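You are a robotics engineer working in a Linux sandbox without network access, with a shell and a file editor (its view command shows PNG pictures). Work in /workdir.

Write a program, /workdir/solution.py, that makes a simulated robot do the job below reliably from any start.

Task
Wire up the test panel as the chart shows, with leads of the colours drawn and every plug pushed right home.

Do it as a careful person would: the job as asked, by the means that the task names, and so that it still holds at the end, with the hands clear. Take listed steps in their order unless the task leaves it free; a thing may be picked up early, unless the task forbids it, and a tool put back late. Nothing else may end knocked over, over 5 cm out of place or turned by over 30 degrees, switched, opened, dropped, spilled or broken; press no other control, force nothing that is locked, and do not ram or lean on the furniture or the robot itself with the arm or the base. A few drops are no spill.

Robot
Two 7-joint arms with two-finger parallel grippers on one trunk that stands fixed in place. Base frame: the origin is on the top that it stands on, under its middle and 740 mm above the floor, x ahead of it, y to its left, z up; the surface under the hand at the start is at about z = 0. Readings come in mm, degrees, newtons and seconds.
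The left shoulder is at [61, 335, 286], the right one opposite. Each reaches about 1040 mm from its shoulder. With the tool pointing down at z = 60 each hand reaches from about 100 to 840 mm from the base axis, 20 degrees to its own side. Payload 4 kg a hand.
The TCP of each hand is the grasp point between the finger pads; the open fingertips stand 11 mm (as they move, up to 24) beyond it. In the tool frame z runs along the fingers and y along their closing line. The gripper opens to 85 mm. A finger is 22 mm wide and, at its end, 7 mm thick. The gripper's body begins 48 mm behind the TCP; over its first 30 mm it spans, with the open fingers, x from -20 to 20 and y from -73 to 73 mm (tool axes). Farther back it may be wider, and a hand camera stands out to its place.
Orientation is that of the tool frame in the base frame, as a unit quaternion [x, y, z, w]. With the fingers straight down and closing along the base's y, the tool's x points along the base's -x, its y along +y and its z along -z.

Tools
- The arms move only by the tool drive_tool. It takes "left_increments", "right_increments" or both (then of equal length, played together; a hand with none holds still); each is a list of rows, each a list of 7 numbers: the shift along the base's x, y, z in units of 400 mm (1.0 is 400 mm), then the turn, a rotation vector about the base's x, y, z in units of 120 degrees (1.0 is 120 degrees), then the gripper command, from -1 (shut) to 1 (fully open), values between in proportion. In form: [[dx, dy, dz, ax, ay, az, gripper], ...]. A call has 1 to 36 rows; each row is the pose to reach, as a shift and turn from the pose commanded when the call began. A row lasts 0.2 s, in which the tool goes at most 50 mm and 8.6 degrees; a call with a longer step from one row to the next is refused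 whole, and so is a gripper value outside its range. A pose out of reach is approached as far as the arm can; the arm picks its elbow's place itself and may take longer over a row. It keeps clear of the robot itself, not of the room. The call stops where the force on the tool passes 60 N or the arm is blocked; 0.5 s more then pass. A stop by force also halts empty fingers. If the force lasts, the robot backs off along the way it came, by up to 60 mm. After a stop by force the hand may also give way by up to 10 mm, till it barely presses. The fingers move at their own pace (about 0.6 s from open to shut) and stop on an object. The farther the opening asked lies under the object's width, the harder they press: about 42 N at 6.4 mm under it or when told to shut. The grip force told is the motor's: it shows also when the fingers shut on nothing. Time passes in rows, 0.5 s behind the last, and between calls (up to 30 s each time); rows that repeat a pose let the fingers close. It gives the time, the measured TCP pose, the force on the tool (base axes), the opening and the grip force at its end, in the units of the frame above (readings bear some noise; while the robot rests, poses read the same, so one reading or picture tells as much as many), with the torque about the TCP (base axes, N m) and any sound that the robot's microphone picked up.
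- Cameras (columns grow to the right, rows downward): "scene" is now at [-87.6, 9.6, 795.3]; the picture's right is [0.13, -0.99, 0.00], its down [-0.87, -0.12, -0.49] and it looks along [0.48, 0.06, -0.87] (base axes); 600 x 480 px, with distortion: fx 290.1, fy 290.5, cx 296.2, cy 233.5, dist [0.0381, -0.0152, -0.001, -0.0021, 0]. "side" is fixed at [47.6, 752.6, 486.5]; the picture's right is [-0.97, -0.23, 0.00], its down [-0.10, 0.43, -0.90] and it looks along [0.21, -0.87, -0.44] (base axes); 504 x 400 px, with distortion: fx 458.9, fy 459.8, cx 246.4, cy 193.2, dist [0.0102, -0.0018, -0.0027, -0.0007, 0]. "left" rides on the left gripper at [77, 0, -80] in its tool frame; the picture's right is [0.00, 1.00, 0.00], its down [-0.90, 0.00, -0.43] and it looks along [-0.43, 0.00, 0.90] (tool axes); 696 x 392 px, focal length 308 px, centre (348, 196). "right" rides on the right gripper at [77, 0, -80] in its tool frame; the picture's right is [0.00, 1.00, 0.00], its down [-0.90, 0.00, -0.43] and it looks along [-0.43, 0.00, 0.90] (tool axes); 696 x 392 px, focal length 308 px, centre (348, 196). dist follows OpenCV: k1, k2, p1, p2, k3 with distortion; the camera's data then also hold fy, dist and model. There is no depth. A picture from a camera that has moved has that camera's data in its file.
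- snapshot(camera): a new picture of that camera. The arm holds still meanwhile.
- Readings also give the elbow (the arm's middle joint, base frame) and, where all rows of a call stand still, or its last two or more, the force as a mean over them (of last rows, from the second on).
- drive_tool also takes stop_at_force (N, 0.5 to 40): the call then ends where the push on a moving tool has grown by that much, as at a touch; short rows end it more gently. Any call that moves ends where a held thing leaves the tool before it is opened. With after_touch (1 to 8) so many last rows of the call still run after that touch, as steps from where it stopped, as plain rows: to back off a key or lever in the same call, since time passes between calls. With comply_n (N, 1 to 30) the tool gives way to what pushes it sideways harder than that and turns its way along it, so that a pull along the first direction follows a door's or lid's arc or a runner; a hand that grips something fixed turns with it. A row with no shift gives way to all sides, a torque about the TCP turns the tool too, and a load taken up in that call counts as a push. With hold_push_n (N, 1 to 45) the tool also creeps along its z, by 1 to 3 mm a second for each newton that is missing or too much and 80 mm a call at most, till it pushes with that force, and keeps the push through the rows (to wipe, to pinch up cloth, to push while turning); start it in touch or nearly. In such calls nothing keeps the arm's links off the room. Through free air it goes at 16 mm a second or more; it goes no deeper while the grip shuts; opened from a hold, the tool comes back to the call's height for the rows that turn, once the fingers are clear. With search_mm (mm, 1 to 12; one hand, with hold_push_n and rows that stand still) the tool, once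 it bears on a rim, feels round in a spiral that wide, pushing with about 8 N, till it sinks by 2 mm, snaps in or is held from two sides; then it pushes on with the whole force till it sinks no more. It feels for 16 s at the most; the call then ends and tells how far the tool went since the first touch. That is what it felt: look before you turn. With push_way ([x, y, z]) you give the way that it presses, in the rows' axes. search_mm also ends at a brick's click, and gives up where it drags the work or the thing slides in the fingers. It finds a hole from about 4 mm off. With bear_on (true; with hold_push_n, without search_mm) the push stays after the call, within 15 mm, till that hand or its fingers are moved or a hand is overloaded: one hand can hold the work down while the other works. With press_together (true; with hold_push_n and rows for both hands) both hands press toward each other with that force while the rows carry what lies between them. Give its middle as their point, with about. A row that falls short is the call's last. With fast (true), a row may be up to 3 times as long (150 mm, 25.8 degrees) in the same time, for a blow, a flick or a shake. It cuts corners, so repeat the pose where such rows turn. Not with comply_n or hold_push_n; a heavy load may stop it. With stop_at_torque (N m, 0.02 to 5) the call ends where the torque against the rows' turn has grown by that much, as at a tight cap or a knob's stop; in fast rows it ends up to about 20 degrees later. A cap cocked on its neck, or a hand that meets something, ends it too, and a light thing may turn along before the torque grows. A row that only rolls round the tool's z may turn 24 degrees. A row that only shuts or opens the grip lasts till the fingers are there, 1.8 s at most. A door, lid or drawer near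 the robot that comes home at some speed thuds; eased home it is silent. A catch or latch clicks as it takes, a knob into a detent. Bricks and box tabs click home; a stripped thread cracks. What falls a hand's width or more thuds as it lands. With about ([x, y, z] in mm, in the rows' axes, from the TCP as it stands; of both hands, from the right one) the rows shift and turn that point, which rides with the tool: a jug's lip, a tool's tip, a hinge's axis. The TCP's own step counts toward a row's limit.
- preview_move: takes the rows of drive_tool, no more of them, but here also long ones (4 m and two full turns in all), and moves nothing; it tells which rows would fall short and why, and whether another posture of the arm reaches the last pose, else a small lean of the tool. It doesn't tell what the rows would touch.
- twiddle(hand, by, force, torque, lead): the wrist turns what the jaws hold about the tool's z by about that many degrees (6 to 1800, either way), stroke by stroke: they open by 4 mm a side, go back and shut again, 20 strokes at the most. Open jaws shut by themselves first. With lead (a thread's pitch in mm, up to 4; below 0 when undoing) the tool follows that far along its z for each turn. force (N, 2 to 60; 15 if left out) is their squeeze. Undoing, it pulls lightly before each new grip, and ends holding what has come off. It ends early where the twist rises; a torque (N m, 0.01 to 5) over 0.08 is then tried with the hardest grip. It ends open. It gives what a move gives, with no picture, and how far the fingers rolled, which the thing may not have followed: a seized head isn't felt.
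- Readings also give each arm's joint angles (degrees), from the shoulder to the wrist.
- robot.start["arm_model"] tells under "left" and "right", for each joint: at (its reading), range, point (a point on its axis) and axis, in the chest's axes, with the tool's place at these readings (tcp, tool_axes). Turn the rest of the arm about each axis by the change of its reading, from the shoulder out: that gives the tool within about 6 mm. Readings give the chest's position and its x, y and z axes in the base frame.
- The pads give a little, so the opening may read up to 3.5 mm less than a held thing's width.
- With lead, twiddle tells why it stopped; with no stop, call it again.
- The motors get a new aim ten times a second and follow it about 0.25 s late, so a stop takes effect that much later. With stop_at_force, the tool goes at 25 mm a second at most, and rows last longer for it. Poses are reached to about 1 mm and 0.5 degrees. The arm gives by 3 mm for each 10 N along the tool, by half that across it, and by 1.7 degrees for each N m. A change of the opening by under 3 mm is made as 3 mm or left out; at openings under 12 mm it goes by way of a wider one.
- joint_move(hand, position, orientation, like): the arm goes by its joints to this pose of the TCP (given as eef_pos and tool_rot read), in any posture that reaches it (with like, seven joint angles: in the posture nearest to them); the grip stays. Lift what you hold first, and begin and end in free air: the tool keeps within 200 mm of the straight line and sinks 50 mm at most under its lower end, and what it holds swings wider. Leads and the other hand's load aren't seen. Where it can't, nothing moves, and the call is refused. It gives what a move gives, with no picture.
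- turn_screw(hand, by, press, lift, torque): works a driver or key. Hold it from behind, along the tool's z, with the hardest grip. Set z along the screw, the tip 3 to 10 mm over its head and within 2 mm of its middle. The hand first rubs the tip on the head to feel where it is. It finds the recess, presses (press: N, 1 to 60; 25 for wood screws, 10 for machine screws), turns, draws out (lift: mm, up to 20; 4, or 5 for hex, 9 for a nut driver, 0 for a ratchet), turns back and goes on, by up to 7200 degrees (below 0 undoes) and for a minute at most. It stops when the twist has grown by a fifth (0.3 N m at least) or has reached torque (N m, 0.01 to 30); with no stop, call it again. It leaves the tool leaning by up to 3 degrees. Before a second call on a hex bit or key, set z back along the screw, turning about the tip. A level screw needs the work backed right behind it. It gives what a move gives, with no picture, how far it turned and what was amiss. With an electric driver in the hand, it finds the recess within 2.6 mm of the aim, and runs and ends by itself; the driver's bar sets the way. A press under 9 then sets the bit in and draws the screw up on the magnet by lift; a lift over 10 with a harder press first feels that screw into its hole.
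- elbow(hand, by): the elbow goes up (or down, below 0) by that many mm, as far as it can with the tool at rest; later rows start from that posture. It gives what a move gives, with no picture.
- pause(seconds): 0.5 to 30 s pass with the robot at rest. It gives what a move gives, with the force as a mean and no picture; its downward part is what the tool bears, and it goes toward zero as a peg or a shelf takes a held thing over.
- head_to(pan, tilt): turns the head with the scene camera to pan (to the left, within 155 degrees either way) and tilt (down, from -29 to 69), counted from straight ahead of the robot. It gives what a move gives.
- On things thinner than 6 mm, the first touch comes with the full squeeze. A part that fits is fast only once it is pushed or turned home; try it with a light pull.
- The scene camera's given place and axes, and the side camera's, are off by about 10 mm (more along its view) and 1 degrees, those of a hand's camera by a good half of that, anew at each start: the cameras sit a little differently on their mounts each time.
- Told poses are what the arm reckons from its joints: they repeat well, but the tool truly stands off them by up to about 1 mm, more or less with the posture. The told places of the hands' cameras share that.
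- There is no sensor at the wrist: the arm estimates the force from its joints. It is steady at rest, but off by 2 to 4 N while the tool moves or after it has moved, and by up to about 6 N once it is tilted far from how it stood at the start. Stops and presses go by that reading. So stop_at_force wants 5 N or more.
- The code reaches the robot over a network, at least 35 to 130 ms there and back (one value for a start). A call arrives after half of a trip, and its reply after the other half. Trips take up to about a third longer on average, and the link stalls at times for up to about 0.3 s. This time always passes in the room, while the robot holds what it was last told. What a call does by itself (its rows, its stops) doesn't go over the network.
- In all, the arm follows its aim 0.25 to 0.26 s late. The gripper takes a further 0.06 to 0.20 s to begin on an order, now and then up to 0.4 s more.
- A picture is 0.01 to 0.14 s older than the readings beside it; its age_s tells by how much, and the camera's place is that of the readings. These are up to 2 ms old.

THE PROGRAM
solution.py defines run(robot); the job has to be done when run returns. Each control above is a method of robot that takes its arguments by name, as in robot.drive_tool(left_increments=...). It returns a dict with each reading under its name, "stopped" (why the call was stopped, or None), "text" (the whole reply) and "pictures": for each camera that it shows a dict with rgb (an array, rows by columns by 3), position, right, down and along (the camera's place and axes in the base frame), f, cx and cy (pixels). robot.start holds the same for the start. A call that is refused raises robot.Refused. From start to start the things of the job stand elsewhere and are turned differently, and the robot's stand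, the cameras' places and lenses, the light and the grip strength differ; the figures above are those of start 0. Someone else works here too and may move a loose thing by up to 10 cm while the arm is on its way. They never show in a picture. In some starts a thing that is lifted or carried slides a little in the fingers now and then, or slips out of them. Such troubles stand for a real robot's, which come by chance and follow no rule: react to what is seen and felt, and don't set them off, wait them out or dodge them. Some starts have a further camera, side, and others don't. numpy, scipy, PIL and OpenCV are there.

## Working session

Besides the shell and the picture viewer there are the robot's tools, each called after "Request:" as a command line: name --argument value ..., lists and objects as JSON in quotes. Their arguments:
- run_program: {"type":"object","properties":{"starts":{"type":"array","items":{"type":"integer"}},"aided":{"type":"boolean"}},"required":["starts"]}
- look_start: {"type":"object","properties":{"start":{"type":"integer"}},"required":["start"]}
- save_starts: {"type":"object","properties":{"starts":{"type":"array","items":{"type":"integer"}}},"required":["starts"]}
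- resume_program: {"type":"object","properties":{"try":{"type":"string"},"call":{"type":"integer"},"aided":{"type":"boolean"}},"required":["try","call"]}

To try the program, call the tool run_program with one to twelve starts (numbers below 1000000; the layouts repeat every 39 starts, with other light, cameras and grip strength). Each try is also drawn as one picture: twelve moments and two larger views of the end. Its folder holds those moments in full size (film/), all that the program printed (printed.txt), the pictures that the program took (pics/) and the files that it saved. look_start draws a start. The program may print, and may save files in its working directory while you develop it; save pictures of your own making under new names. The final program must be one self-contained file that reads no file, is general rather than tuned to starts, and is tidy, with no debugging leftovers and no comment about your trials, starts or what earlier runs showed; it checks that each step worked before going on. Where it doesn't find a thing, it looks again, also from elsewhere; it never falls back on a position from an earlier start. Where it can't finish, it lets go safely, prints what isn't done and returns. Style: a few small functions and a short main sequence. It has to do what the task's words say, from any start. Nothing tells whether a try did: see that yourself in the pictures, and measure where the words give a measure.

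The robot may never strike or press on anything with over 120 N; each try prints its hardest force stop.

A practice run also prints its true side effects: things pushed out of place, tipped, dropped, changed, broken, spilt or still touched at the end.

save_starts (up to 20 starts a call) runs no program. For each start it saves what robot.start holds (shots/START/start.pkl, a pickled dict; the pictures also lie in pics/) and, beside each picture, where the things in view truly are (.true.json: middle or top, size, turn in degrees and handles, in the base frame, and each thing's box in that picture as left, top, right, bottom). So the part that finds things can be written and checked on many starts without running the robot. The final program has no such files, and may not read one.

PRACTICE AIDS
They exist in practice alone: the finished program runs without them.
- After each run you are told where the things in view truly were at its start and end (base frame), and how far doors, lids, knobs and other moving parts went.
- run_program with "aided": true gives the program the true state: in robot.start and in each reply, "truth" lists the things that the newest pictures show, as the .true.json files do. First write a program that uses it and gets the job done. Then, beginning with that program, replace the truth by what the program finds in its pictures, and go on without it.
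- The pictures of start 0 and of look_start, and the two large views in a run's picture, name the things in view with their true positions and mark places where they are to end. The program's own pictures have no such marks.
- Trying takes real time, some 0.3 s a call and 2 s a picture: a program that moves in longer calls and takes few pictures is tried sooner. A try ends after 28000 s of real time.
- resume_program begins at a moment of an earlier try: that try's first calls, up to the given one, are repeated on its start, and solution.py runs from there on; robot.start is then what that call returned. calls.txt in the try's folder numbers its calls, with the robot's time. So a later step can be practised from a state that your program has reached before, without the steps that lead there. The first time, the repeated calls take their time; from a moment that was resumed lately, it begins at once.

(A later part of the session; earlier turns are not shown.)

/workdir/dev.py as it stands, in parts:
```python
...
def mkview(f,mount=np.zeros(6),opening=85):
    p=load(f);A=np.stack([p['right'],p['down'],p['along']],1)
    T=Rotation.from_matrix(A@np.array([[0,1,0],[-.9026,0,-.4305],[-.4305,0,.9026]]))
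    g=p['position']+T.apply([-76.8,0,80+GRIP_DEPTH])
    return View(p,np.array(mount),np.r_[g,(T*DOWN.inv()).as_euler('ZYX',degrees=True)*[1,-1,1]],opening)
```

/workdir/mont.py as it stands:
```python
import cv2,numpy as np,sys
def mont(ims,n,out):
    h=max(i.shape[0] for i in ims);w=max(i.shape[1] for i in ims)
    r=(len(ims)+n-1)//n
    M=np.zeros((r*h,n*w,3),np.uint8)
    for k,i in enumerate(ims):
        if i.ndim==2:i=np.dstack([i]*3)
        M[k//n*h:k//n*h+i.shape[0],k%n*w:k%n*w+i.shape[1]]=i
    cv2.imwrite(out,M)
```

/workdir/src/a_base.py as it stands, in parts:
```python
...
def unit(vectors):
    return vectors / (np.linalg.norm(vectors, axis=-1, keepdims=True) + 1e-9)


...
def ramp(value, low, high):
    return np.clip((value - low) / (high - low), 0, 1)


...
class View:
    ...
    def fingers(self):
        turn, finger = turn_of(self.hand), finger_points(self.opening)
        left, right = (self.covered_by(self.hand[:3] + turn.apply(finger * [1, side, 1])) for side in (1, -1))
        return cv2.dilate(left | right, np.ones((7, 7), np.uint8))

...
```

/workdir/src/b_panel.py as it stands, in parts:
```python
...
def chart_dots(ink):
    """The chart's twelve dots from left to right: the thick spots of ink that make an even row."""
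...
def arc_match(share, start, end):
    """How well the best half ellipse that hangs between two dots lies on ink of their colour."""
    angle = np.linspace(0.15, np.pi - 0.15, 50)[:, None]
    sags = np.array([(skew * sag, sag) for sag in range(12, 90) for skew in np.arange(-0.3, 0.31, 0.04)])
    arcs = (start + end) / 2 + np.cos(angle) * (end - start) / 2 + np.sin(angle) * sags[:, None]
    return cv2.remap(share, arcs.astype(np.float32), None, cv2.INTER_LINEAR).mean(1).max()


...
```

```bash
cd /workdir && cat src/b_panel.py && cat dev.py && cat t2.py && cat geo.py && cat mp.py && cat crop.py && cat lib0.py
```

```text
# ---------------------------------------------------------------- panel and chart

class Panel:
    """The panel's frame: x into its face, y along the sockets toward the first, z up from the table."""

    def __init__(self, x, y, yaw):
        self.origin, self.yaw = np.array([x, y, 0.0]), yaw
        self.axes = Rotation.from_euler("z", yaw, degrees=True).as_matrix()

    def point(self, x, y, z):
        return self.origin + np.stack(np.broadcast_arrays(x, y, z), -1) @ self.axes.T

    def local(self, points):
        return (points - self.origin) @ self.axes

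    def socket(self, index):
        return self.point(0, SOCKET_OFFSETS[index], SOCKET_HEIGHT)

    def pose(self, x, y, z, yaw=0.0, tilt=0.0, roll=0.0):
        return pose_at(self.point(x, y, z), self.yaw + yaw, tilt, roll)


def spot_panel(view):
    """Finds the row of twelve dark discs at socket height; None if it is not in the picture."""
    xs, ys = np.arange(200.0, 640.0), np.arange(-520.0, 520.0)
    grid = np.stack(np.broadcast_arrays(xs[:, None], ys, SOCKET_HEIGHT), -1)

    def circle(radius, angles):
        return [view.sample(view.brightness, grid + radius * heading(90, a), np.nan) for a in angles]

    contrast = np.min(circle(12, (15, -40, -90, -140, 165)), 0) - np.max(circle(4.5, range(0, 360, 60)), 0)
    disc = np.nan_to_num(np.clip(contrast, -0.1, 0.3), nan=0.05).astype(np.float32)
    disc = cv2.dilate(disc, np.ones((3, 9), np.uint8))
    best, panel = 0.12, None
    for yaw in np.arange(-15, 15.1, 0.5):
        shifts = np.outer(SOCKET_OFFSETS, heading(yaw + 90)[:2]).round().astype(int)
        score = cv2.blur(sum(np.roll(disc, -shift, (0, 1)) for shift in shifts) / 12, (5, 3))
        i, j = np.unravel_index(score.argmax(), score.shape)
        if score[i, j] > best:
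            best, panel = score[i, j], Panel(xs[i], ys[j], yaw)
    return panel


def sight_sockets(view, panel, leeway):
    """The pixel of each empty socket that shows within leeway of its expected place."""
    step = 0.25
    span = np.arange(-10 - leeway, 10 + leeway + step / 2, step)
    radius = np.hypot(*np.meshgrid(*[np.arange(-10, 10 + step / 2, step)] * 2))
    pattern = (ramp(radius, 7.1, 8.3) + 0.3 * ramp(abs(radius - 2.8), 1, 0)).astype(np.float32)
    sightings = {}
    for index, offset in enumerate(SOCKET_OFFSETS):
        patch = view.sample(view.brightness, panel.point(0, offset + span, SOCKET_HEIGHT + span[:, None]))
        _, match, _, place = cv2.minMaxLoc(cv2.matchTemplate(np.exp(patch), pattern, cv2.TM_CCOEFF_NORMED))
        y, z = np.array(place) * step - leeway
        if match > 0.88 and max(abs(y), abs(z)) < leeway:
            sightings[index] = view.pixels(panel.point(0, offset + y, SOCKET_HEIGHT + z))
    return sightings


def adjust(views, panel, mount, leeway):
    """The panel's place and the camera's mounting error that agree best with all the views."""
    sightings = [(view, seen) for view in views if (seen := sight_sockets(view, panel, leeway))]
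    if len(sightings) < 0.6 * len(views):
        raise Trouble("the sockets do not show where the panel seemed to be")

    def misfit(values):
        trial, errors = Panel(*values[6:]), [values[:6] * np.repeat([0.1, 0.8], 3)]
        for view in views:
            view.remount(values[:6])
        for view, seen in sightings:
            errors.append((view.pixels(trial.socket(list(seen))) - list(seen.values())).ravel())
        return np.concatenate(errors)

    values = least_squares(misfit, np.r_[mount, panel.origin[:2], panel.yaw], loss="soft_l1", f_scale=0.5).x
    misfit(values)
    return Panel(*values[6:]), values[:6]


def chart_dots(ink):
    """The chart's twelve dots from left to right: the thick spots of ink that make an even row."""
    depth = cv2.distanceTransform((ink.max(2) > 0.42).astype(np.uint8), cv2.DIST_L2, 5)
    for core in (4.5, 3.8, 5.3, 3.0):
        _, _, sizes, spots = cv2.connectedComponentsWithStats((depth > core).astype(np.uint8))
        spots = spots[sizes[:, 2:4].max(1) < 14]
        spots = spots[np.argsort(spots[:, 0])]
        for first, last in combinations(range(len(spots)), 2):
            way = unit(spots[last] - spots[first])
            between = spots[first:last + 1]
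            row = between[abs((between - spots[first]) @ [-way[1], way[0]]) < 2.5]
            gaps = np.diff(row[:, 0])
            if len(row) == 12 and way[0] > 0.9 and gaps.min() > max(15, 0.6 * gaps.max()):
                return row
    return None


def arc_match(share, start, end):
    """How well the best half ellipse that hangs between two dots lies on ink of their colour."""
    angle = np.linspace(0.15, np.pi - 0.15, 50)[:, None]
    sags = np.array([(skew * sag, sag) for sag in range(12, 90) for skew in np.arange(-0.3, 0.31, 0.04)])
    arcs = (start + end) / 2 + np.cos(angle) * (end - start) / 2 + np.sin(angle) * sags[:, None]
    return cv2.remap(share, arcs.astype(np.float32), None, cv2.INTER_LINEAR).mean(1).max()


def chart_links(view):
    """The links drawn on the chart as (left socket, right socket, colour); None if not all are clear."""
    rgb = cv2.GaussianBlur(view.rgb[::-1, ::-1].copy(), (0, 0), 0.6)
    ink = 1 - rgb / (cv2.morphologyEx(rgb, cv2.MORPH_CLOSE, np.ones((25, 25), np.uint8)) + 1)
    dots = chart_dots(ink * (1 - view.fingers[::-1, ::-1, None]))
    if dots is None:
        return None
    kinds = (ink @ unit(1 - np.array(list(INKS.values()))).T).argmax(2)
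    dot_kinds = [kinds[round(y), round(x)] for x, y in dots]
    shares = [((kinds == kind) * ramp(ink.max(2), 0.15, 0.4)).astype(np.float32) for kind in range(len(INKS))]
    arcs = [(arc_match(shares[dot_kinds[i]], dots[i], dots[j]), i, j)
            for i, j in combinations(range(12), 2) if dot_kinds[i] == dot_kinds[j]]
    links, used = [], set()
    for match, i, j in sorted(arcs, reverse=True):
        if match > 0.65 and not used & {i, j}:
            links.append((i, j, list(INKS)[dot_kinds[i]]))
            used |= {i, j}
    return sorted(links) if len(used) == 12 else None


import glob,json,sys,time
for f in sorted(glob.glob('/workdir/src/[a-y]_*.py')):exec(compile(open(f).read(),f,'exec'))
from geo import load,truth
from mont import mont
np.set_printoptions(precision=2,suppress=True,linewidth=190)
def mkview(f,mount=np.zeros(6),opening=85):
    p=load(f);A=np.stack([p['right'],p['down'],p['along']],1)
    T=Rotation.from_matrix(A@np.array([[0,1,0],[-.9026,0,-.4305],[-.4305,0,.9026]]))
    g=p['position']+T.apply([-76.8,0,80+GRIP_DEPTH])
    return View(p,np.array(mount),np.r_[g,(T*DOWN.inv()).as_euler('ZYX',degrees=True)*[1,-1,1]],opening)
exec(open('dev.py').read())
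am=arc_match
for s in [30, 10, 22, 37, 7, 3, 13, 8, 15, 21, 38, 1]:
    fs=sorted(glob.glob(f'runs/008_start{s}/pics/*left.png'))[1:]
    V=[mkview(f) for f in fs];t=time.time()
    p=spot_panel(V[1]);t=time.time()-t
    q,m=adjust(V[1:],p,np.zeros(6),12)
    sc=[]
    def arc_match(*a):
        sc.append(am(*a));return sc[-1]
    l=chart_links(V[0])
    print(s,p.origin[:2],p.yaw,round(t,1),q.origin[:2],round(q.yaw,2),m,[len(sight_sockets(v,q,4)) for v in V[1:]],l and ' '.join(f'{a+1}-{b+1}{c[:3]}' for a,b,c in l),np.sort(sc)[::-1][4:8])
import numpy as np,cv2,pickle,json,glob
def proj(p,X):
    d=X-np.array(p['position'])
    z=d@np.array(p['along']);x=d@np.array(p['right'])/z;y=d@np.array(p['down'])/z
    if 'dist' in p:
        k1,k2,p1,p2,k3=p['dist'];r=x*x+y*y;g=1+k1*r+k2*r*r
        x,y=x*g+2*p1*x*y+p2*(r+2*x*x),y*g+p1*(r+2*y*y)+2*p2*x*y
    return np.stack([np.where(z>0,p['f']*x+p['cx'],-9),p.get('fy',p['f'])*y+p['cy']],-1)
def top(p,x0=-100,x1=800,y0=-700,y1=600,s=2.,z=0):
    X,Y=np.meshgrid(np.arange(x1,x0,-s),np.arange(y1,y0,-s),indexing='ij')
    uv=proj(p,np.stack([X,Y,X*0+z],-1)).astype(np.float32)
    return cv2.remap(np.ascontiguousarray(p['rgb'][...,::-1]),uv,None,cv2.INTER_LINEAR)
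def start(s):return pickle.load(open(f'shots/{s}/start.pkl','rb'))
def load(f):
    p=json.load(open(f[:-4]+'.json'));p['rgb']=cv2.imread(f)[...,::-1].copy()
    for k in('position','right','down','along'):p[k]=np.array(p[k])
    return p
def truth(s):
    P={}
    for f in glob.glob(f'shots/{s%39}/pics/*.true.json'):
        for t in json.load(open(f))['things']:P[tuple(t['centre'])]=t
    return list(P.values())
import sys,glob,cv2
from mont import mont
run=sys.argv[1];n=int(sys.argv[2]);sc=float(sys.argv[3])
fs=sorted(glob.glob(f'runs/{run}*/pics/*.png'))
sel=sys.argv[4:]
if sel:
    ids=[]
    for a in sel:
        if '-' in a:x,y=a.split('-');ids+=range(int(x),int(y)+1)
        else:ids.append(int(a))
    fs=[f for i in ids for f in fs if int(f.split('/')[-1].split('_')[0])==i]
ims=[]
for f in fs:
    i=cv2.imread(f)
    if 'left' in f or 'right' in f:i=i[::-1,::-1].copy()
    else:i=i[:400]
    i=cv2.resize(i,None,fx=sc,fy=sc,interpolation=cv2.INTER_CUBIC if sc>1 else cv2.INTER_AREA)
    cv2.putText(i,f.split('/')[-1][:-4],(3,15),0,.5,(255,255,255));ims.append(i)
mont(ims,n,'v/m.png')
import sys,glob,cv2,numpy as np
from mont import mont
ims=[]
for a in sys.argv[1:]:
    r,n=a.split(':');f=glob.glob(f'runs/{r}*/pics/{int(n):03d}_left.png')[0]
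    i=cv2.imread(f)[::-1,::-1][30:190,308:388]
    i=(255*(i/255.)**.6).astype(np.uint8)
    i=cv2.resize(i,None,fx=4,fy=4,interpolation=cv2.INTER_CUBIC);cv2.putText(i,a,(3,15),0,.5,(255,255,255));ims.append(i)
mont(ims,6,'v/m.png')
import numpy as np, cv2, json
from scipy.spatial.transform import Rotation as Rot
DOWN=Rot.from_quat([0,1,0,0])
def ori(yaw=0,tilt=0,roll=0):
    return Rot.from_euler('ZYX',[yaw,-tilt,roll],degrees=True)*DOWN
class Arm:
    def __init__(s,robot,name):
        s.r=robot;s.n=name;s.st=robot.start;s.open=85.
    @property
    def pos(s):return np.array(s.st[s.n+'_eef_pos'],float)
    @property
    def rot(s):return Rot.from_quat(s.st[s.n+'_tool_rot'])
    def show(s,tag=''):
        st=s.st;n=s.n
        e=(s.rot*DOWN.inv()).as_euler('ZYX',degrees=True)
        print(tag,'t',st['t'],st[n+'_eef_pos'],np.round(e,2),'F',st[n+'_ft_force'],'q',np.round(st[n+'_joint angles']).astype(int),'el',np.round(st[n+'_elbow']).astype(int),'w',st[n+'_width'],st[n+'_grip_force'],[l for l in st['text'].split('\n') if not l.startswith(('t:','left_','right_','chest','head pan','stops so')) and 'joints allow' not in l])
    def move(s,pos=None,rot=None,opening=None,step=40,hold=0,**kw):
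        d=np.zeros(3) if pos is None else np.array(pos,float)-s.pos
        w=np.zeros(3) if rot is None else (rot*s.rot.inv()).as_rotvec(degrees=True)
        if opening is not None:s.open=opening
        n=int(min(36-hold,max(1,np.ceil(np.linalg.norm(d)/step),np.ceil(np.linalg.norm(w)/8))))
        rows=[[*(d*k/n/400),*(w*k/n/120),s.open/42.5-1] for k in list(range(1,n+1))+[n]*hold]
        s.st=s.r.drive_tool(**{s.n+'_increments':[[float(x) for x in r] for r in rows]},**kw)
        s.show()
        return s.st
    def snap(s,cam=None):
        s.last=s.r.snapshot(camera=cam or s.n)
        return s.last['pictures'][cam or s.n]
    def rel(s,d,w=(0,0,0),n=1,hold=0,**kw):
        d=np.array(d,float);w=np.array(w,float)
        rows=[[*(d*k/n/400),*(w*k/n/120),s.open/42.5-1] for k in list(range(1,n+1))+[n]*hold]
        s.st=s.r.drive_tool(**{s.n+'_increments':[[float(x) for x in r] for r in rows]},**kw)
        s.show(str(d))
        return s.st
def fk(model,q,chest=(0,0,285.8)):
    p=np.array(model['tcp']);R=Rot.from_matrix(np.array(model['tool_axes']).T)
    for i in range(6,-1,-1):
        T=Rot.from_rotvec(np.array(model['axis'][i])*(q[i]-model['at'][i]),degrees=True)
        p=T.apply(p-model['point'][i])+model['point'][i];R=T*R
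    return p+chest,R
def jm(A,q=None,pos=None,rot=None):
    if pos is None:pos,rot=fk(A.r.start['arm_model'][A.n],q)
    try:
        A.st=A.r.joint_move(hand=A.n,position=[float(x) for x in pos],orientation=[float(x) for x in rot.as_quat()],like=q)
        A.show('jm')
    except A.r.Refused as e:print('refused',q,e)
```

```bash
cd /workdir && ls runs runs/008_start10/pics && tail -n 32 solution.py && python mp.py 008_start10 2 1 0-10
```

```text
runs:
003_start0
004_start0
005_start0
006_start0
007_start0
008_start1
008_start10
008_start13
008_start15
008_start21
008_start22
008_start3
008_start30
008_start37
008_start38
008_start7
008_start8

runs/008_start10/pics:
000_left.json
000_left.png
000_right.json
000_right.png
000_scene.json
000_scene.png
000_side.json
000_side.png
007_left.json
007_left.png
009_left.json
009_left.png
012_left.json
012_left.png
014_left.json
014_left.png
016_left.json
016_left.png
        return s.st
    def snap(s,cam=None):
        s.last=s.r.snapshot(camera=cam or s.n)
        return s.last['pictures'][cam or s.n]
    def rel(s,d,w=(0,0,0),n=1,hold=0,**kw):
        d=np.array(d,float);w=np.array(w,float)
        rows=[[*(d*k/n/400),*(w*k/n/120),s.open/42.5-1] for k in list(range(1,n+1))+[n]*hold]
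        s.st=s.r.drive_tool(**{s.n+'_increments':[[float(x) for x in r] for r in rows]},**kw)
        s.show(str(d))
        return s.st
def fk(model,q,chest=(0,0,285.8)):
    p=np.array(model['tcp']);R=Rot.from_matrix(np.array(model['tool_axes']).T)
    for i in range(6,-1,-1):
        T=Rot.from_rotvec(np.array(model['axis'][i])*(q[i]-model['at'][i]),degrees=True)
        p=T.apply(p-model['point'][i])+model['point'][i];R=T*R
    return p+chest,R
def jm(A,q=None,pos=None,rot=None):
    if pos is None:pos,rot=fk(A.r.start['arm_model'][A.n],q)
    try:
        A.st=A.r.joint_move(hand=A.n,position=[float(x) for x in pos],orientation=[float(x) for x in rot.as_quat()],like=q)
        A.show('jm')
    except A.r.Refused as e:print('refused',q,e)
def run(robot):
    L=Arm(robot,'left');R=Arm(robot,'right')
    jm(R,[45,4,-20,8,0,10,140])
    L.move([300,60,400],ori())
    jm(L,[0,25,-70,80,-160,-90,-70],[280,60,380],ori())
    L.move([390,0,350],ori(0,55));L.snap()
    L.move([260,0,230],ori(0,25));L.snap()
    L.move([260,-190,250],ori(),opening=0);L.snap()
    L.move([220,0,250],ori());L.snap()
    L.move([280,190,250],ori());L.snap()
```

View /workdir/v/m.png

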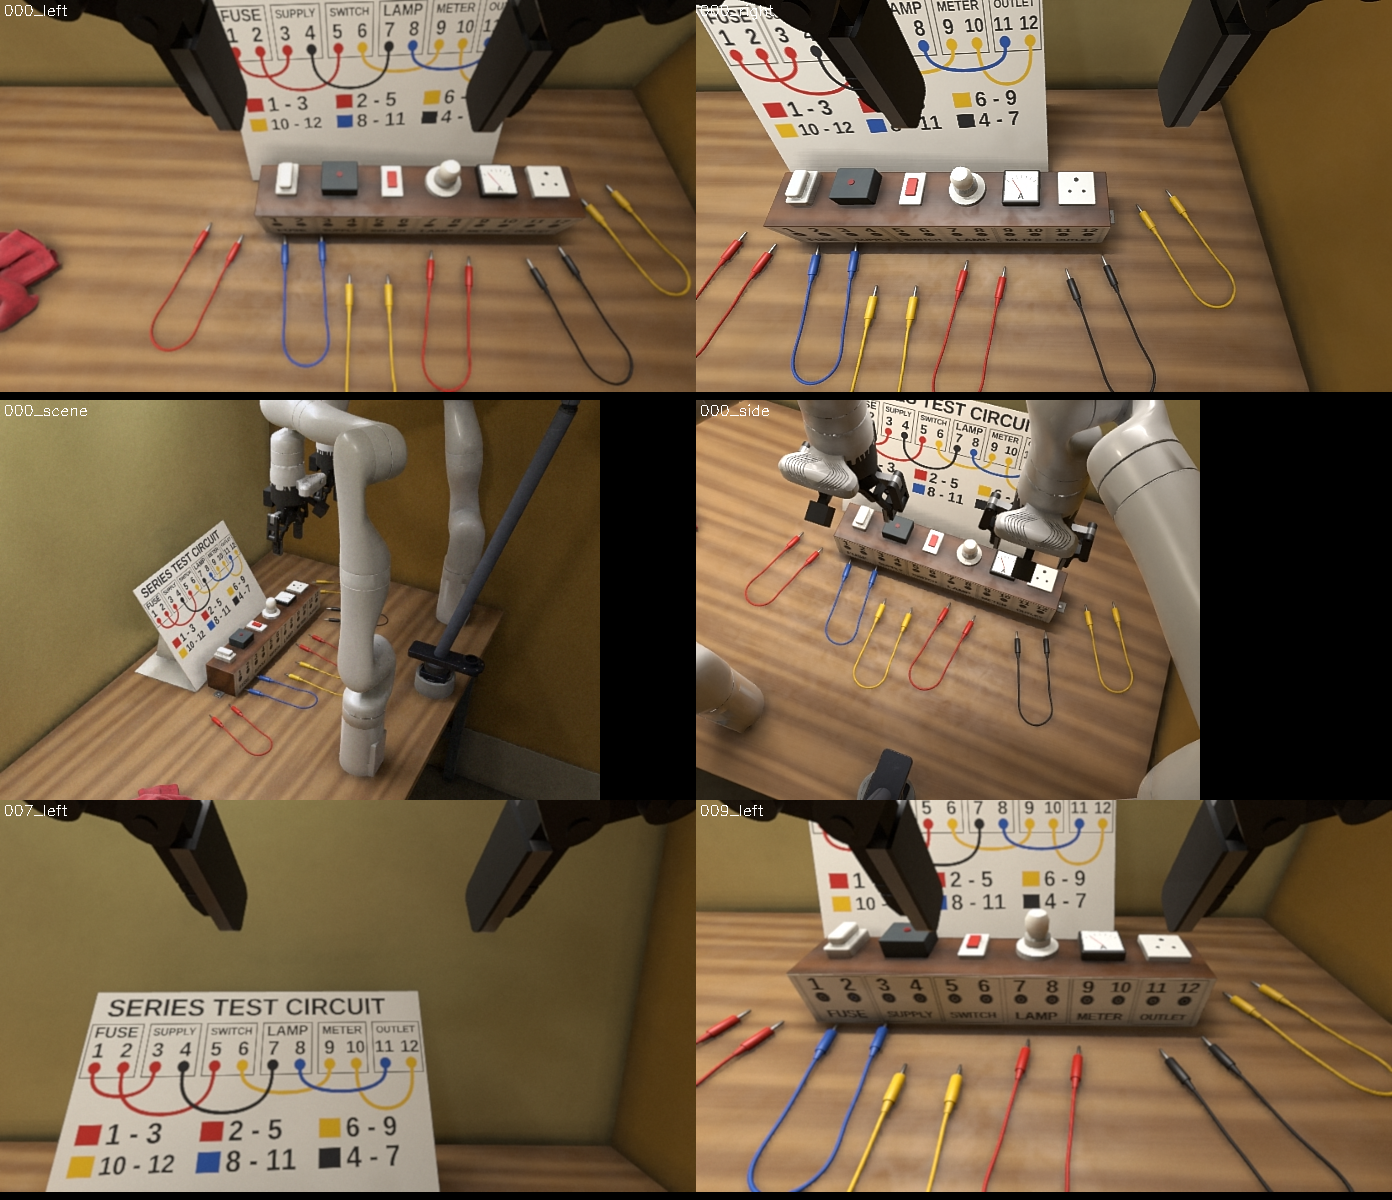

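View /workdir/start0/pics/000_scene.png

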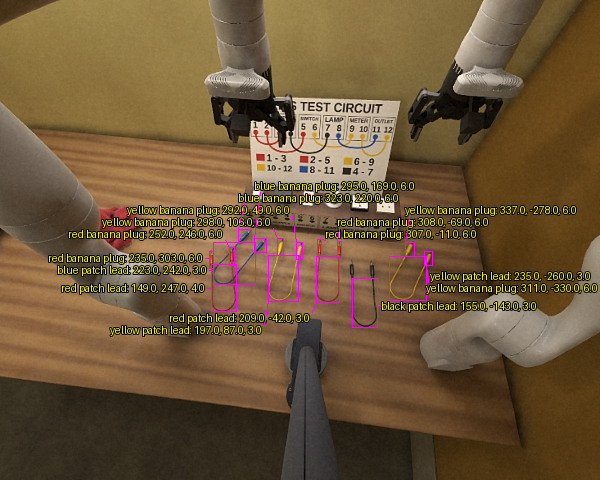

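```bash
cd /workdir && cat > t3.py <<'E'
exec(open('dev.py').read())
def am(share,start,end,p,q=1):
    angle = np.linspace(0.15, np.pi - 0.15, 50)[:, None]
    sags = np.array([(skew * sag, sag) for sag in range(12, 90) for skew in np.arange(-0.5, 0.51, 0.04)])
    c=np.cos(angle)
    arcs = (start + end) / 2 + np.sign(c)*abs(c)**q * (end - start) / 2 + np.sin(angle)**p * sags[:, None]
    return cv2.remap(share, arcs.astype(np.float32), None, cv2.INTER_LINEAR).mean(1).max()
ims=[]
for s in [10, 22, 37, 7]:
    fs=sorted(glob.glob(f'runs/008_start{s}/pics/*left.png'))[1:]
    view=mkview(fs[0])
    rgb = cv2.GaussianBlur(view.rgb[::-1, ::-1].copy(), (0, 0), 0.6)
    ink = 1 - rgb / (cv2.morphologyEx(rgb, cv2.MORPH_CLOSE, np.ones((25, 25), np.uint8)) + 1)
    dots = chart_dots(ink * (1 - view.fingers[::-1, ::-1, None]))
    kinds = (ink @ unit(1 - np.array(list(INKS.values()))).T).argmax(2)
    dk = [kinds[round(y), round(x)] for x, y in dots]
    shares = [((kinds == kind) * ramp(ink.max(2), 0.15, 0.4)).astype(np.float32) for kind in range(len(INKS))]
    for p,q in[(1,1),(.8,1),(.7,1),(.6,1),(.5,1),(.8,.8),(.7,.7)]:
        print(s,p,q,np.array([am(shares[dk[i-1]],dots[i-1],dots[j-1],p,q) for i,j in[(1,3),(2,5),(4,7),(6,9),(8,11),(10,12),(1,5),(2,3),(1,2),(3,5),(6,10),(9,12),(9,10),(6,12)]]))
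    ims.append((np.dstack([shares[2]+shares[3],shares[1]+shares[3],shares[0]+shares[1]+shares[3]])*255).astype(np.uint8)[200:])
mont(ims,2,'v/m.png')
E
python t3.py
```

```text
10 1 1 [0.86 0.66 0.66 0.7  0.74 0.72 0.71 0.89 0.78 0.53 0.64 0.62 0.56 0.42]
10 0.8 1 [0.99 0.77 0.8  0.85 0.93 0.9  0.66 0.95 0.83 0.54 0.6  0.55 0.57 0.42]
10 0.7 1 [1.   0.93 0.97 0.87 0.99 0.95 0.63 0.96 0.85 0.54 0.58 0.53 0.59 0.42]
10 0.6 1 [1.   0.95 1.   0.88 0.98 0.96 0.61 0.97 0.87 0.55 0.57 0.52 0.61 0.4 ]
10 0.5 1 [1.   0.94 1.   0.88 0.99 0.96 0.54 0.97 0.87 0.55 0.55 0.5  0.64 0.39]
10 0.8 0.8 [1.   0.92 0.97 0.87 0.97 0.94 0.62 0.97 0.85 0.52 0.57 0.53 0.56 0.43]
10 0.7 0.7 [1.   0.94 1.   0.87 0.99 0.95 0.6  0.97 0.87 0.5  0.54 0.51 0.57 0.44]
22 1 1 [0.89 0.67 0.67 0.71 0.73 0.78 0.75 0.93 0.8  0.55 0.67 0.63 0.56 0.45]
22 0.8 1 [1.   0.81 0.84 0.88 0.96 0.93 0.69 0.98 0.85 0.55 0.61 0.58 0.58 0.43]
22 0.7 1 [1.   0.92 0.98 0.9  0.98 0.96 0.66 0.99 0.85 0.55 0.6  0.56 0.6  0.43]
22 0.6 1 [1.   0.96 1.   0.89 0.99 0.96 0.65 0.98 0.87 0.57 0.57 0.54 0.62 0.41]
22 0.5 1 [1.   0.96 1.   0.88 0.97 0.96 0.57 0.96 0.88 0.57 0.57 0.52 0.66 0.4 ]
22 0.8 0.8 [1.   0.91 0.97 0.9  0.99 0.95 0.63 0.99 0.84 0.54 0.59 0.54 0.57 0.44]
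22 0.7 0.7 [1.   0.95 1.   0.89 0.99 0.95 0.62 0.98 0.87 0.52 0.55 0.52 0.59 0.45]
37 1 1 [0.87 0.66 0.66 0.7  0.75 0.73 0.73 0.9  0.79 0.55 0.64 0.65 0.53 0.41]
37 0.8 1 [0.99 0.76 0.79 0.88 0.96 0.94 0.69 0.97 0.84 0.55 0.6  0.59 0.55 0.42]
37 0.7 1 [1.   0.9  0.97 0.89 1.   0.95 0.66 0.98 0.85 0.56 0.58 0.56 0.56 0.42]
37 0.6 1 [1.   0.95 1.   0.89 1.   0.96 0.64 0.97 0.88 0.56 0.57 0.54 0.56 0.39]
37 0.5 1 [1.   0.95 1.   0.88 1.   0.96 0.56 0.97 0.88 0.56 0.56 0.52 0.59 0.4 ]
37 0.8 0.8 [1.   0.88 0.97 0.89 1.   0.95 0.63 0.97 0.85 0.53 0.57 0.55 0.52 0.44]
37 0.7 0.7 [1.   0.95 1.   0.89 1.   0.96 0.6  0.98 0.87 0.52 0.55 0.52 0.52 0.45]
7 1 1 [0.89 0.68 0.68 0.73 0.77 0.73 0.74 0.91 0.81 0.57 0.69 0.66 0.57 0.44]
7 0.8 1 [1.   0.83 0.81 0.9  0.97 0.91 0.69 0.97 0.85 0.58 0.61 0.59 0.58 0.44]
7 0.7 1 [1.   0.93 0.98 0.9  1.   0.96 0.67 0.99 0.85 0.57 0.6  0.57 0.59 0.43]
7 0.6 1 [1.   0.96 1.   0.9  1.   0.96 0.65 0.99 0.87 0.58 0.58 0.54 0.62 0.41]
7 0.5 1 [1.   0.96 1.   0.89 1.   0.96 0.58 0.99 0.89 0.57 0.57 0.52 0.65 0.4 ]
7 0.8 0.8 [1.   0.93 0.97 0.89 1.   0.96 0.64 0.98 0.85 0.55 0.58 0.55 0.57 0.44]
7 0.7 0.7 [1.   0.96 1.   0.89 1.   0.96 0.61 0.99 0.88 0.52 0.55 0.52 0.58 0.46]
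```

View /workdir/v/m.png

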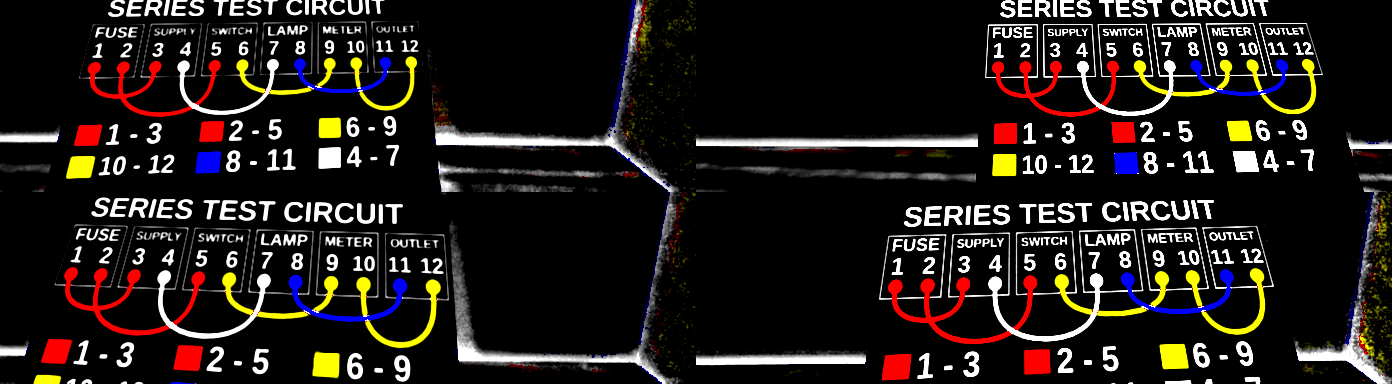

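```bash
cd /workdir && python - <<'E'
s=open('src/b_panel.py').read()
a=s.index('def arc_match');
s=s[:a]+'''def arc_match(share, start, end):
    """How well the best bow that hangs between two dots lies on ink of their colour."""
    angle = np.linspace(0.15, np.pi - 0.15, 50)[:, None]
    sags = np.array([(skew * sag, sag) for sag in range(12, 90) for skew in np.arange(-0.5, 0.51, 0.04)])
    arcs = (start + end) / 2 + np.cos(angle) * (end - start) / 2 + np.sin(angle) ** 0.6 * sags[:, None]
    return cv2.remap(share, arcs.astype(np.float32), None, cv2.INTER_LINEAR).mean(1).max()


def pairings(dots, pairs):
    """All ways to use up the dots with the given pairs."""
    if not dots:
        return [[]]
    return [[(dots[0], other)] + rest for other in dots if (dots[0], other) in pairs
            for rest in pairings([dot for dot in dots[1:] if dot != other], pairs)]


def chart_links(view):
    """The links drawn on the chart as (left socket, right socket, colour); None if not all are clear."""
    rgb = cv2.GaussianBlur(view.rgb[::-1, ::-1].copy(), (0, 0), 0.6)
    ink = 1 - rgb / (cv2.morphologyEx(rgb, cv2.MORPH_CLOSE, np.ones((25, 25), np.uint8)) + 1)
    dots = chart_dots(ink * (1 - view.fingers[::-1, ::-1, None]))
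    if dots is None:
        return None
    kinds = (ink @ unit(1 - np.array(list(INKS.values()))).T).argmax(2)
    dot_kinds = [kinds[round(y), round(x)] for x, y in dots]
    shares = [((kinds == kind) * ramp(ink.max(2), 0.15, 0.4)).astype(np.float32) for kind in range(len(INKS))]
    matches = {(i, j): arc_match(shares[dot_kinds[i]], dots[i], dots[j])
               for i, j in combinations(range(12), 2) if dot_kinds[i] == dot_kinds[j]}
    options = pairings(list(range(12)), [pair for pair in matches if matches[pair] > 0.78])
    best = max(options, key=lambda pairs: sum(map(matches.get, pairs)), default=None)
    return best and [(i, j, list(INKS)[dot_kinds[i]]) for i, j in best]


'''
open('src/b_panel.py','w').write(s)
E
python t2.py | cut -c1-6,110-220; ls runs/004_start0/pics/*png runs/005_start0/pics/*png | xargs -n1 basename | tr '\n' ' '; python mp.py 004 2 1 22-34
```

```text
30 [27
10 [42d 4-7bla 6-9yel 8-11blu 10-12yel [0.96 0.95 0.88 0.87]
22 [ 45red 4-7bla 6-9yel 8-11blu 10-12yel [0.96 0.96 0.89 0.87]
37 [37ed 4-7bla 6-9yel 8-11blu 10-12yel [0.96 0.95 0.89 0.88]
7 [373d 4-7bla 6-9yel 8-11blu 10-12yel [0.96 0.96 0.9  0.87]
3 [377d 4-7bla 6-9yel 8-11blu 10-12yel [0.96 0.96 0.9  0.9 ]
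13 [32-5red 4-7bla 6-9yel 8-11blu 10-12yel [0.97 0.91 0.88 0.87]
8 [418 4-7bla 6-9yel 8-11blu 10-12yel [0.95 0.95 0.88 0.85]
15 [41red 4-7bla 6-9yel 8-11blu 10-12yel [0.96 0.96 0.88 0.88]
21 [321 0.88 0.83 0.66]
38 [38red 4-7bla 6-9yel 8-11blu 10-12yel [0.96 0.96 0.9  0.88]
1 [442d 2-5red 4-7bla 6-9yel 8-11blu 10-12yel [0.96 0.95 0.88 0.88]
000_left.png 000_right.png 000_scene.png 000_side.png 003_left.png 006_left.png 008_left.png 010_left.png 013_left.png 015_left.png 017_left.png 020_left.png 022_left.png 023_side.png 025_left.png 030_left.png 032_left.png 033_side.png 036_left.png 037_side.png 038_side.png 041_left.png 054_left.png 056_left.png 061_left.png 067_left.png 072_left.png 077_left.png 080_left.png 082_left.png 083_side.png 086_left.png 
```

View /workdir/v/m.png

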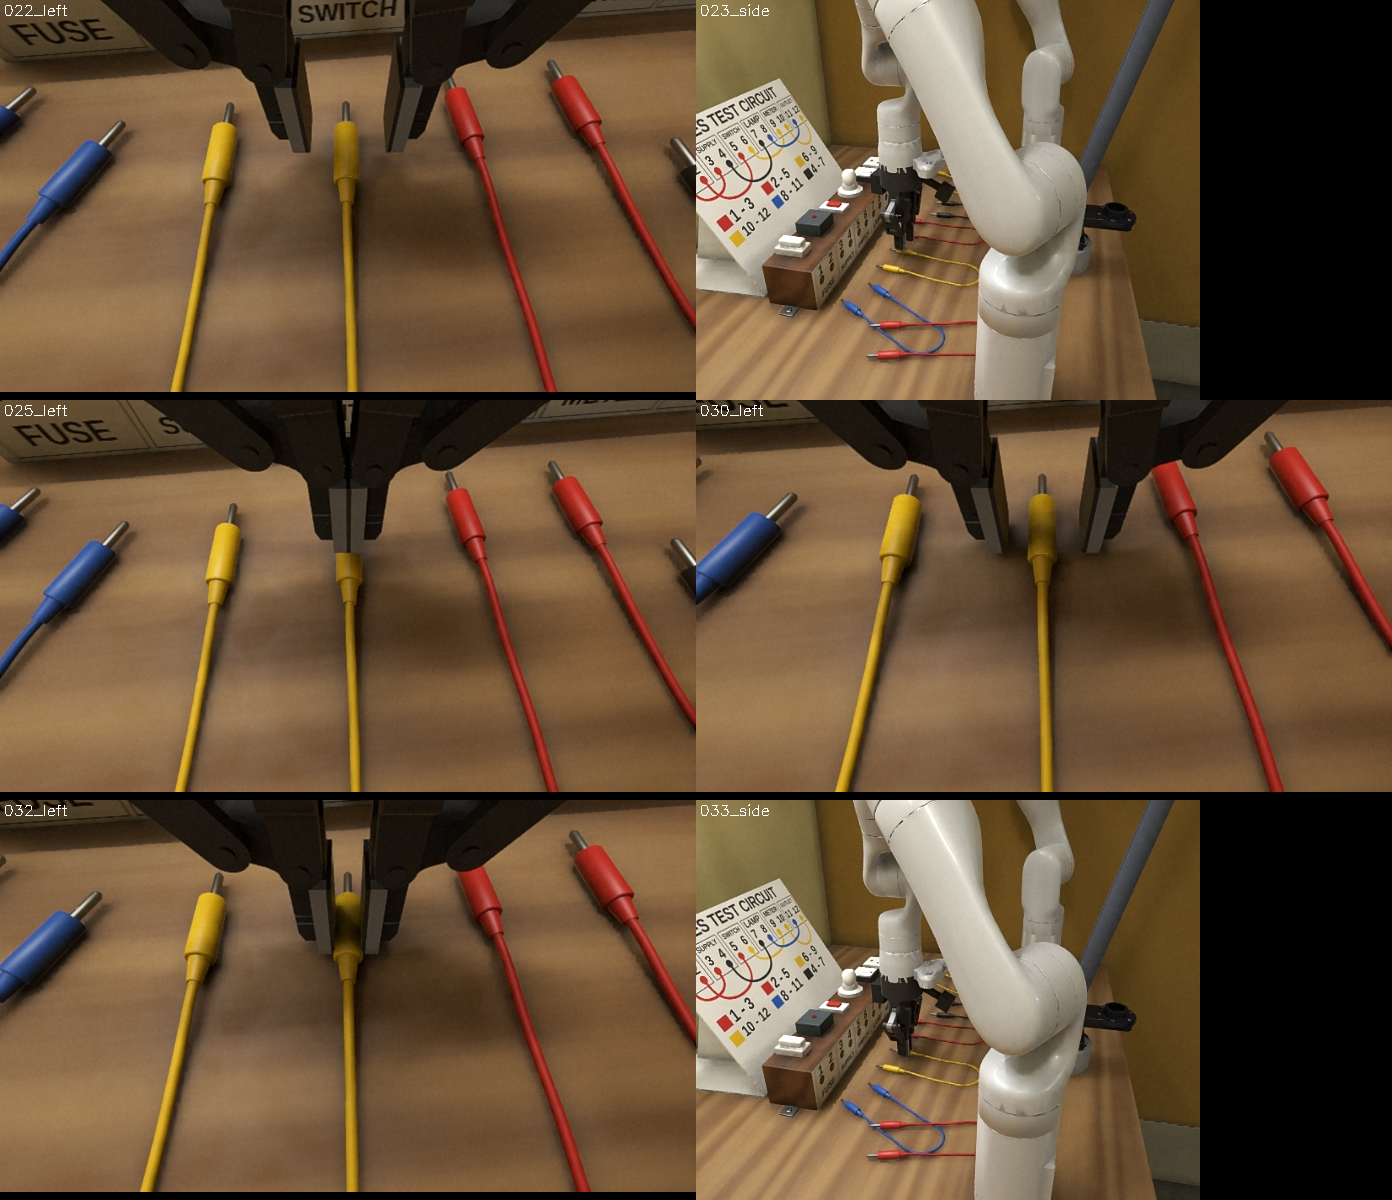

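```bash
cd /workdir && cat > t4.py <<'E'
exec(open('dev.py').read())
def cmap(v):
    c=v.colours;f=1-v.fingers
    im=np.dstack([c['blue']+c['black'],c['yellow']+c['black'],c['red']+c['yellow']+c['black']]).clip(0,1)*f[...,None]+v.fingers[...,None]*np.array([0,.25,0])
    return (im*255).astype(np.uint8)[::-1,::-1]
ims=[]
for f in sys.argv[1:]:
    f,o=f.split('@');v=mkview(f,opening=float(o))
    ims+=[cv2.resize(i,None,fx=.7,fy=.7,interpolation=cv2.INTER_AREA) for i in(v.rgb[::-1,::-1,::-1].astype(np.uint8),cmap(v))]
mont(ims,4,'v/m.png')
E
python t4.py runs/004_start0/pics/0{22,32,41,17}_left.png@20 runs/008_start{30,22,3,13}/pics/014_left.png@0
```

```text
Traceback (most recent call last):
  File "/workdir/t4.py", line 8, in <module>
    f,o=f.split('@');v=mkview(f,opening=float(o))
                       ~~~~~~^^^^^^^^^^^^^^^^^^^^
  File "<string>", line 7, in mkview
  File "/workdir/geo.py", line 15, in load
    p=json.load(open(f[:-4]+'.json'));p['rgb']=cv2.imread(f)[...,::-1].copy()
                ~~~~^^^^^^^^^^^^^^^^
FileNotFoundError: [Errno 2] No such file or directory: 'runs/004_start0/pics/041_left.json'
```

View /workdir/v/m.png

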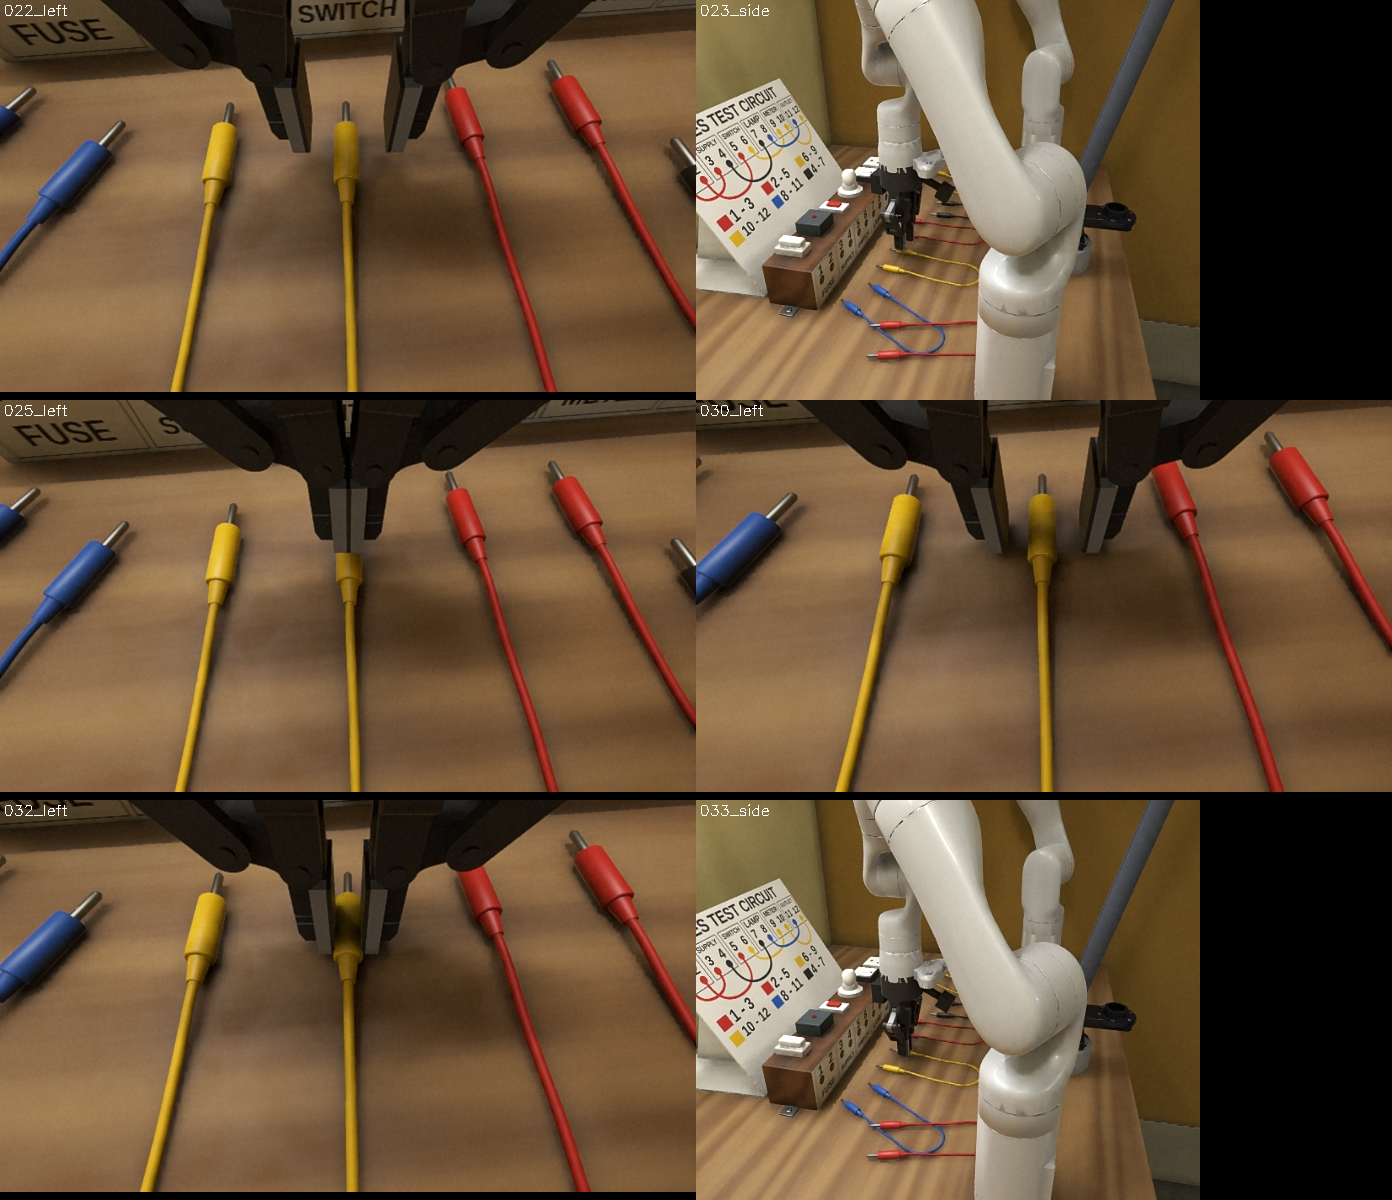

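```bash
cd /workdir && rm v/m.png; python t4.py runs/004_start0/pics/022_left.png@30 runs/004_start0/pics/032_left.png@12 runs/005_start0/pics/041_left.png@12 runs/004_start0/pics/017_left.png@85 runs/008_start{30,22,3,13}/pics/014_left.png@0
```

```text
(no output)
```

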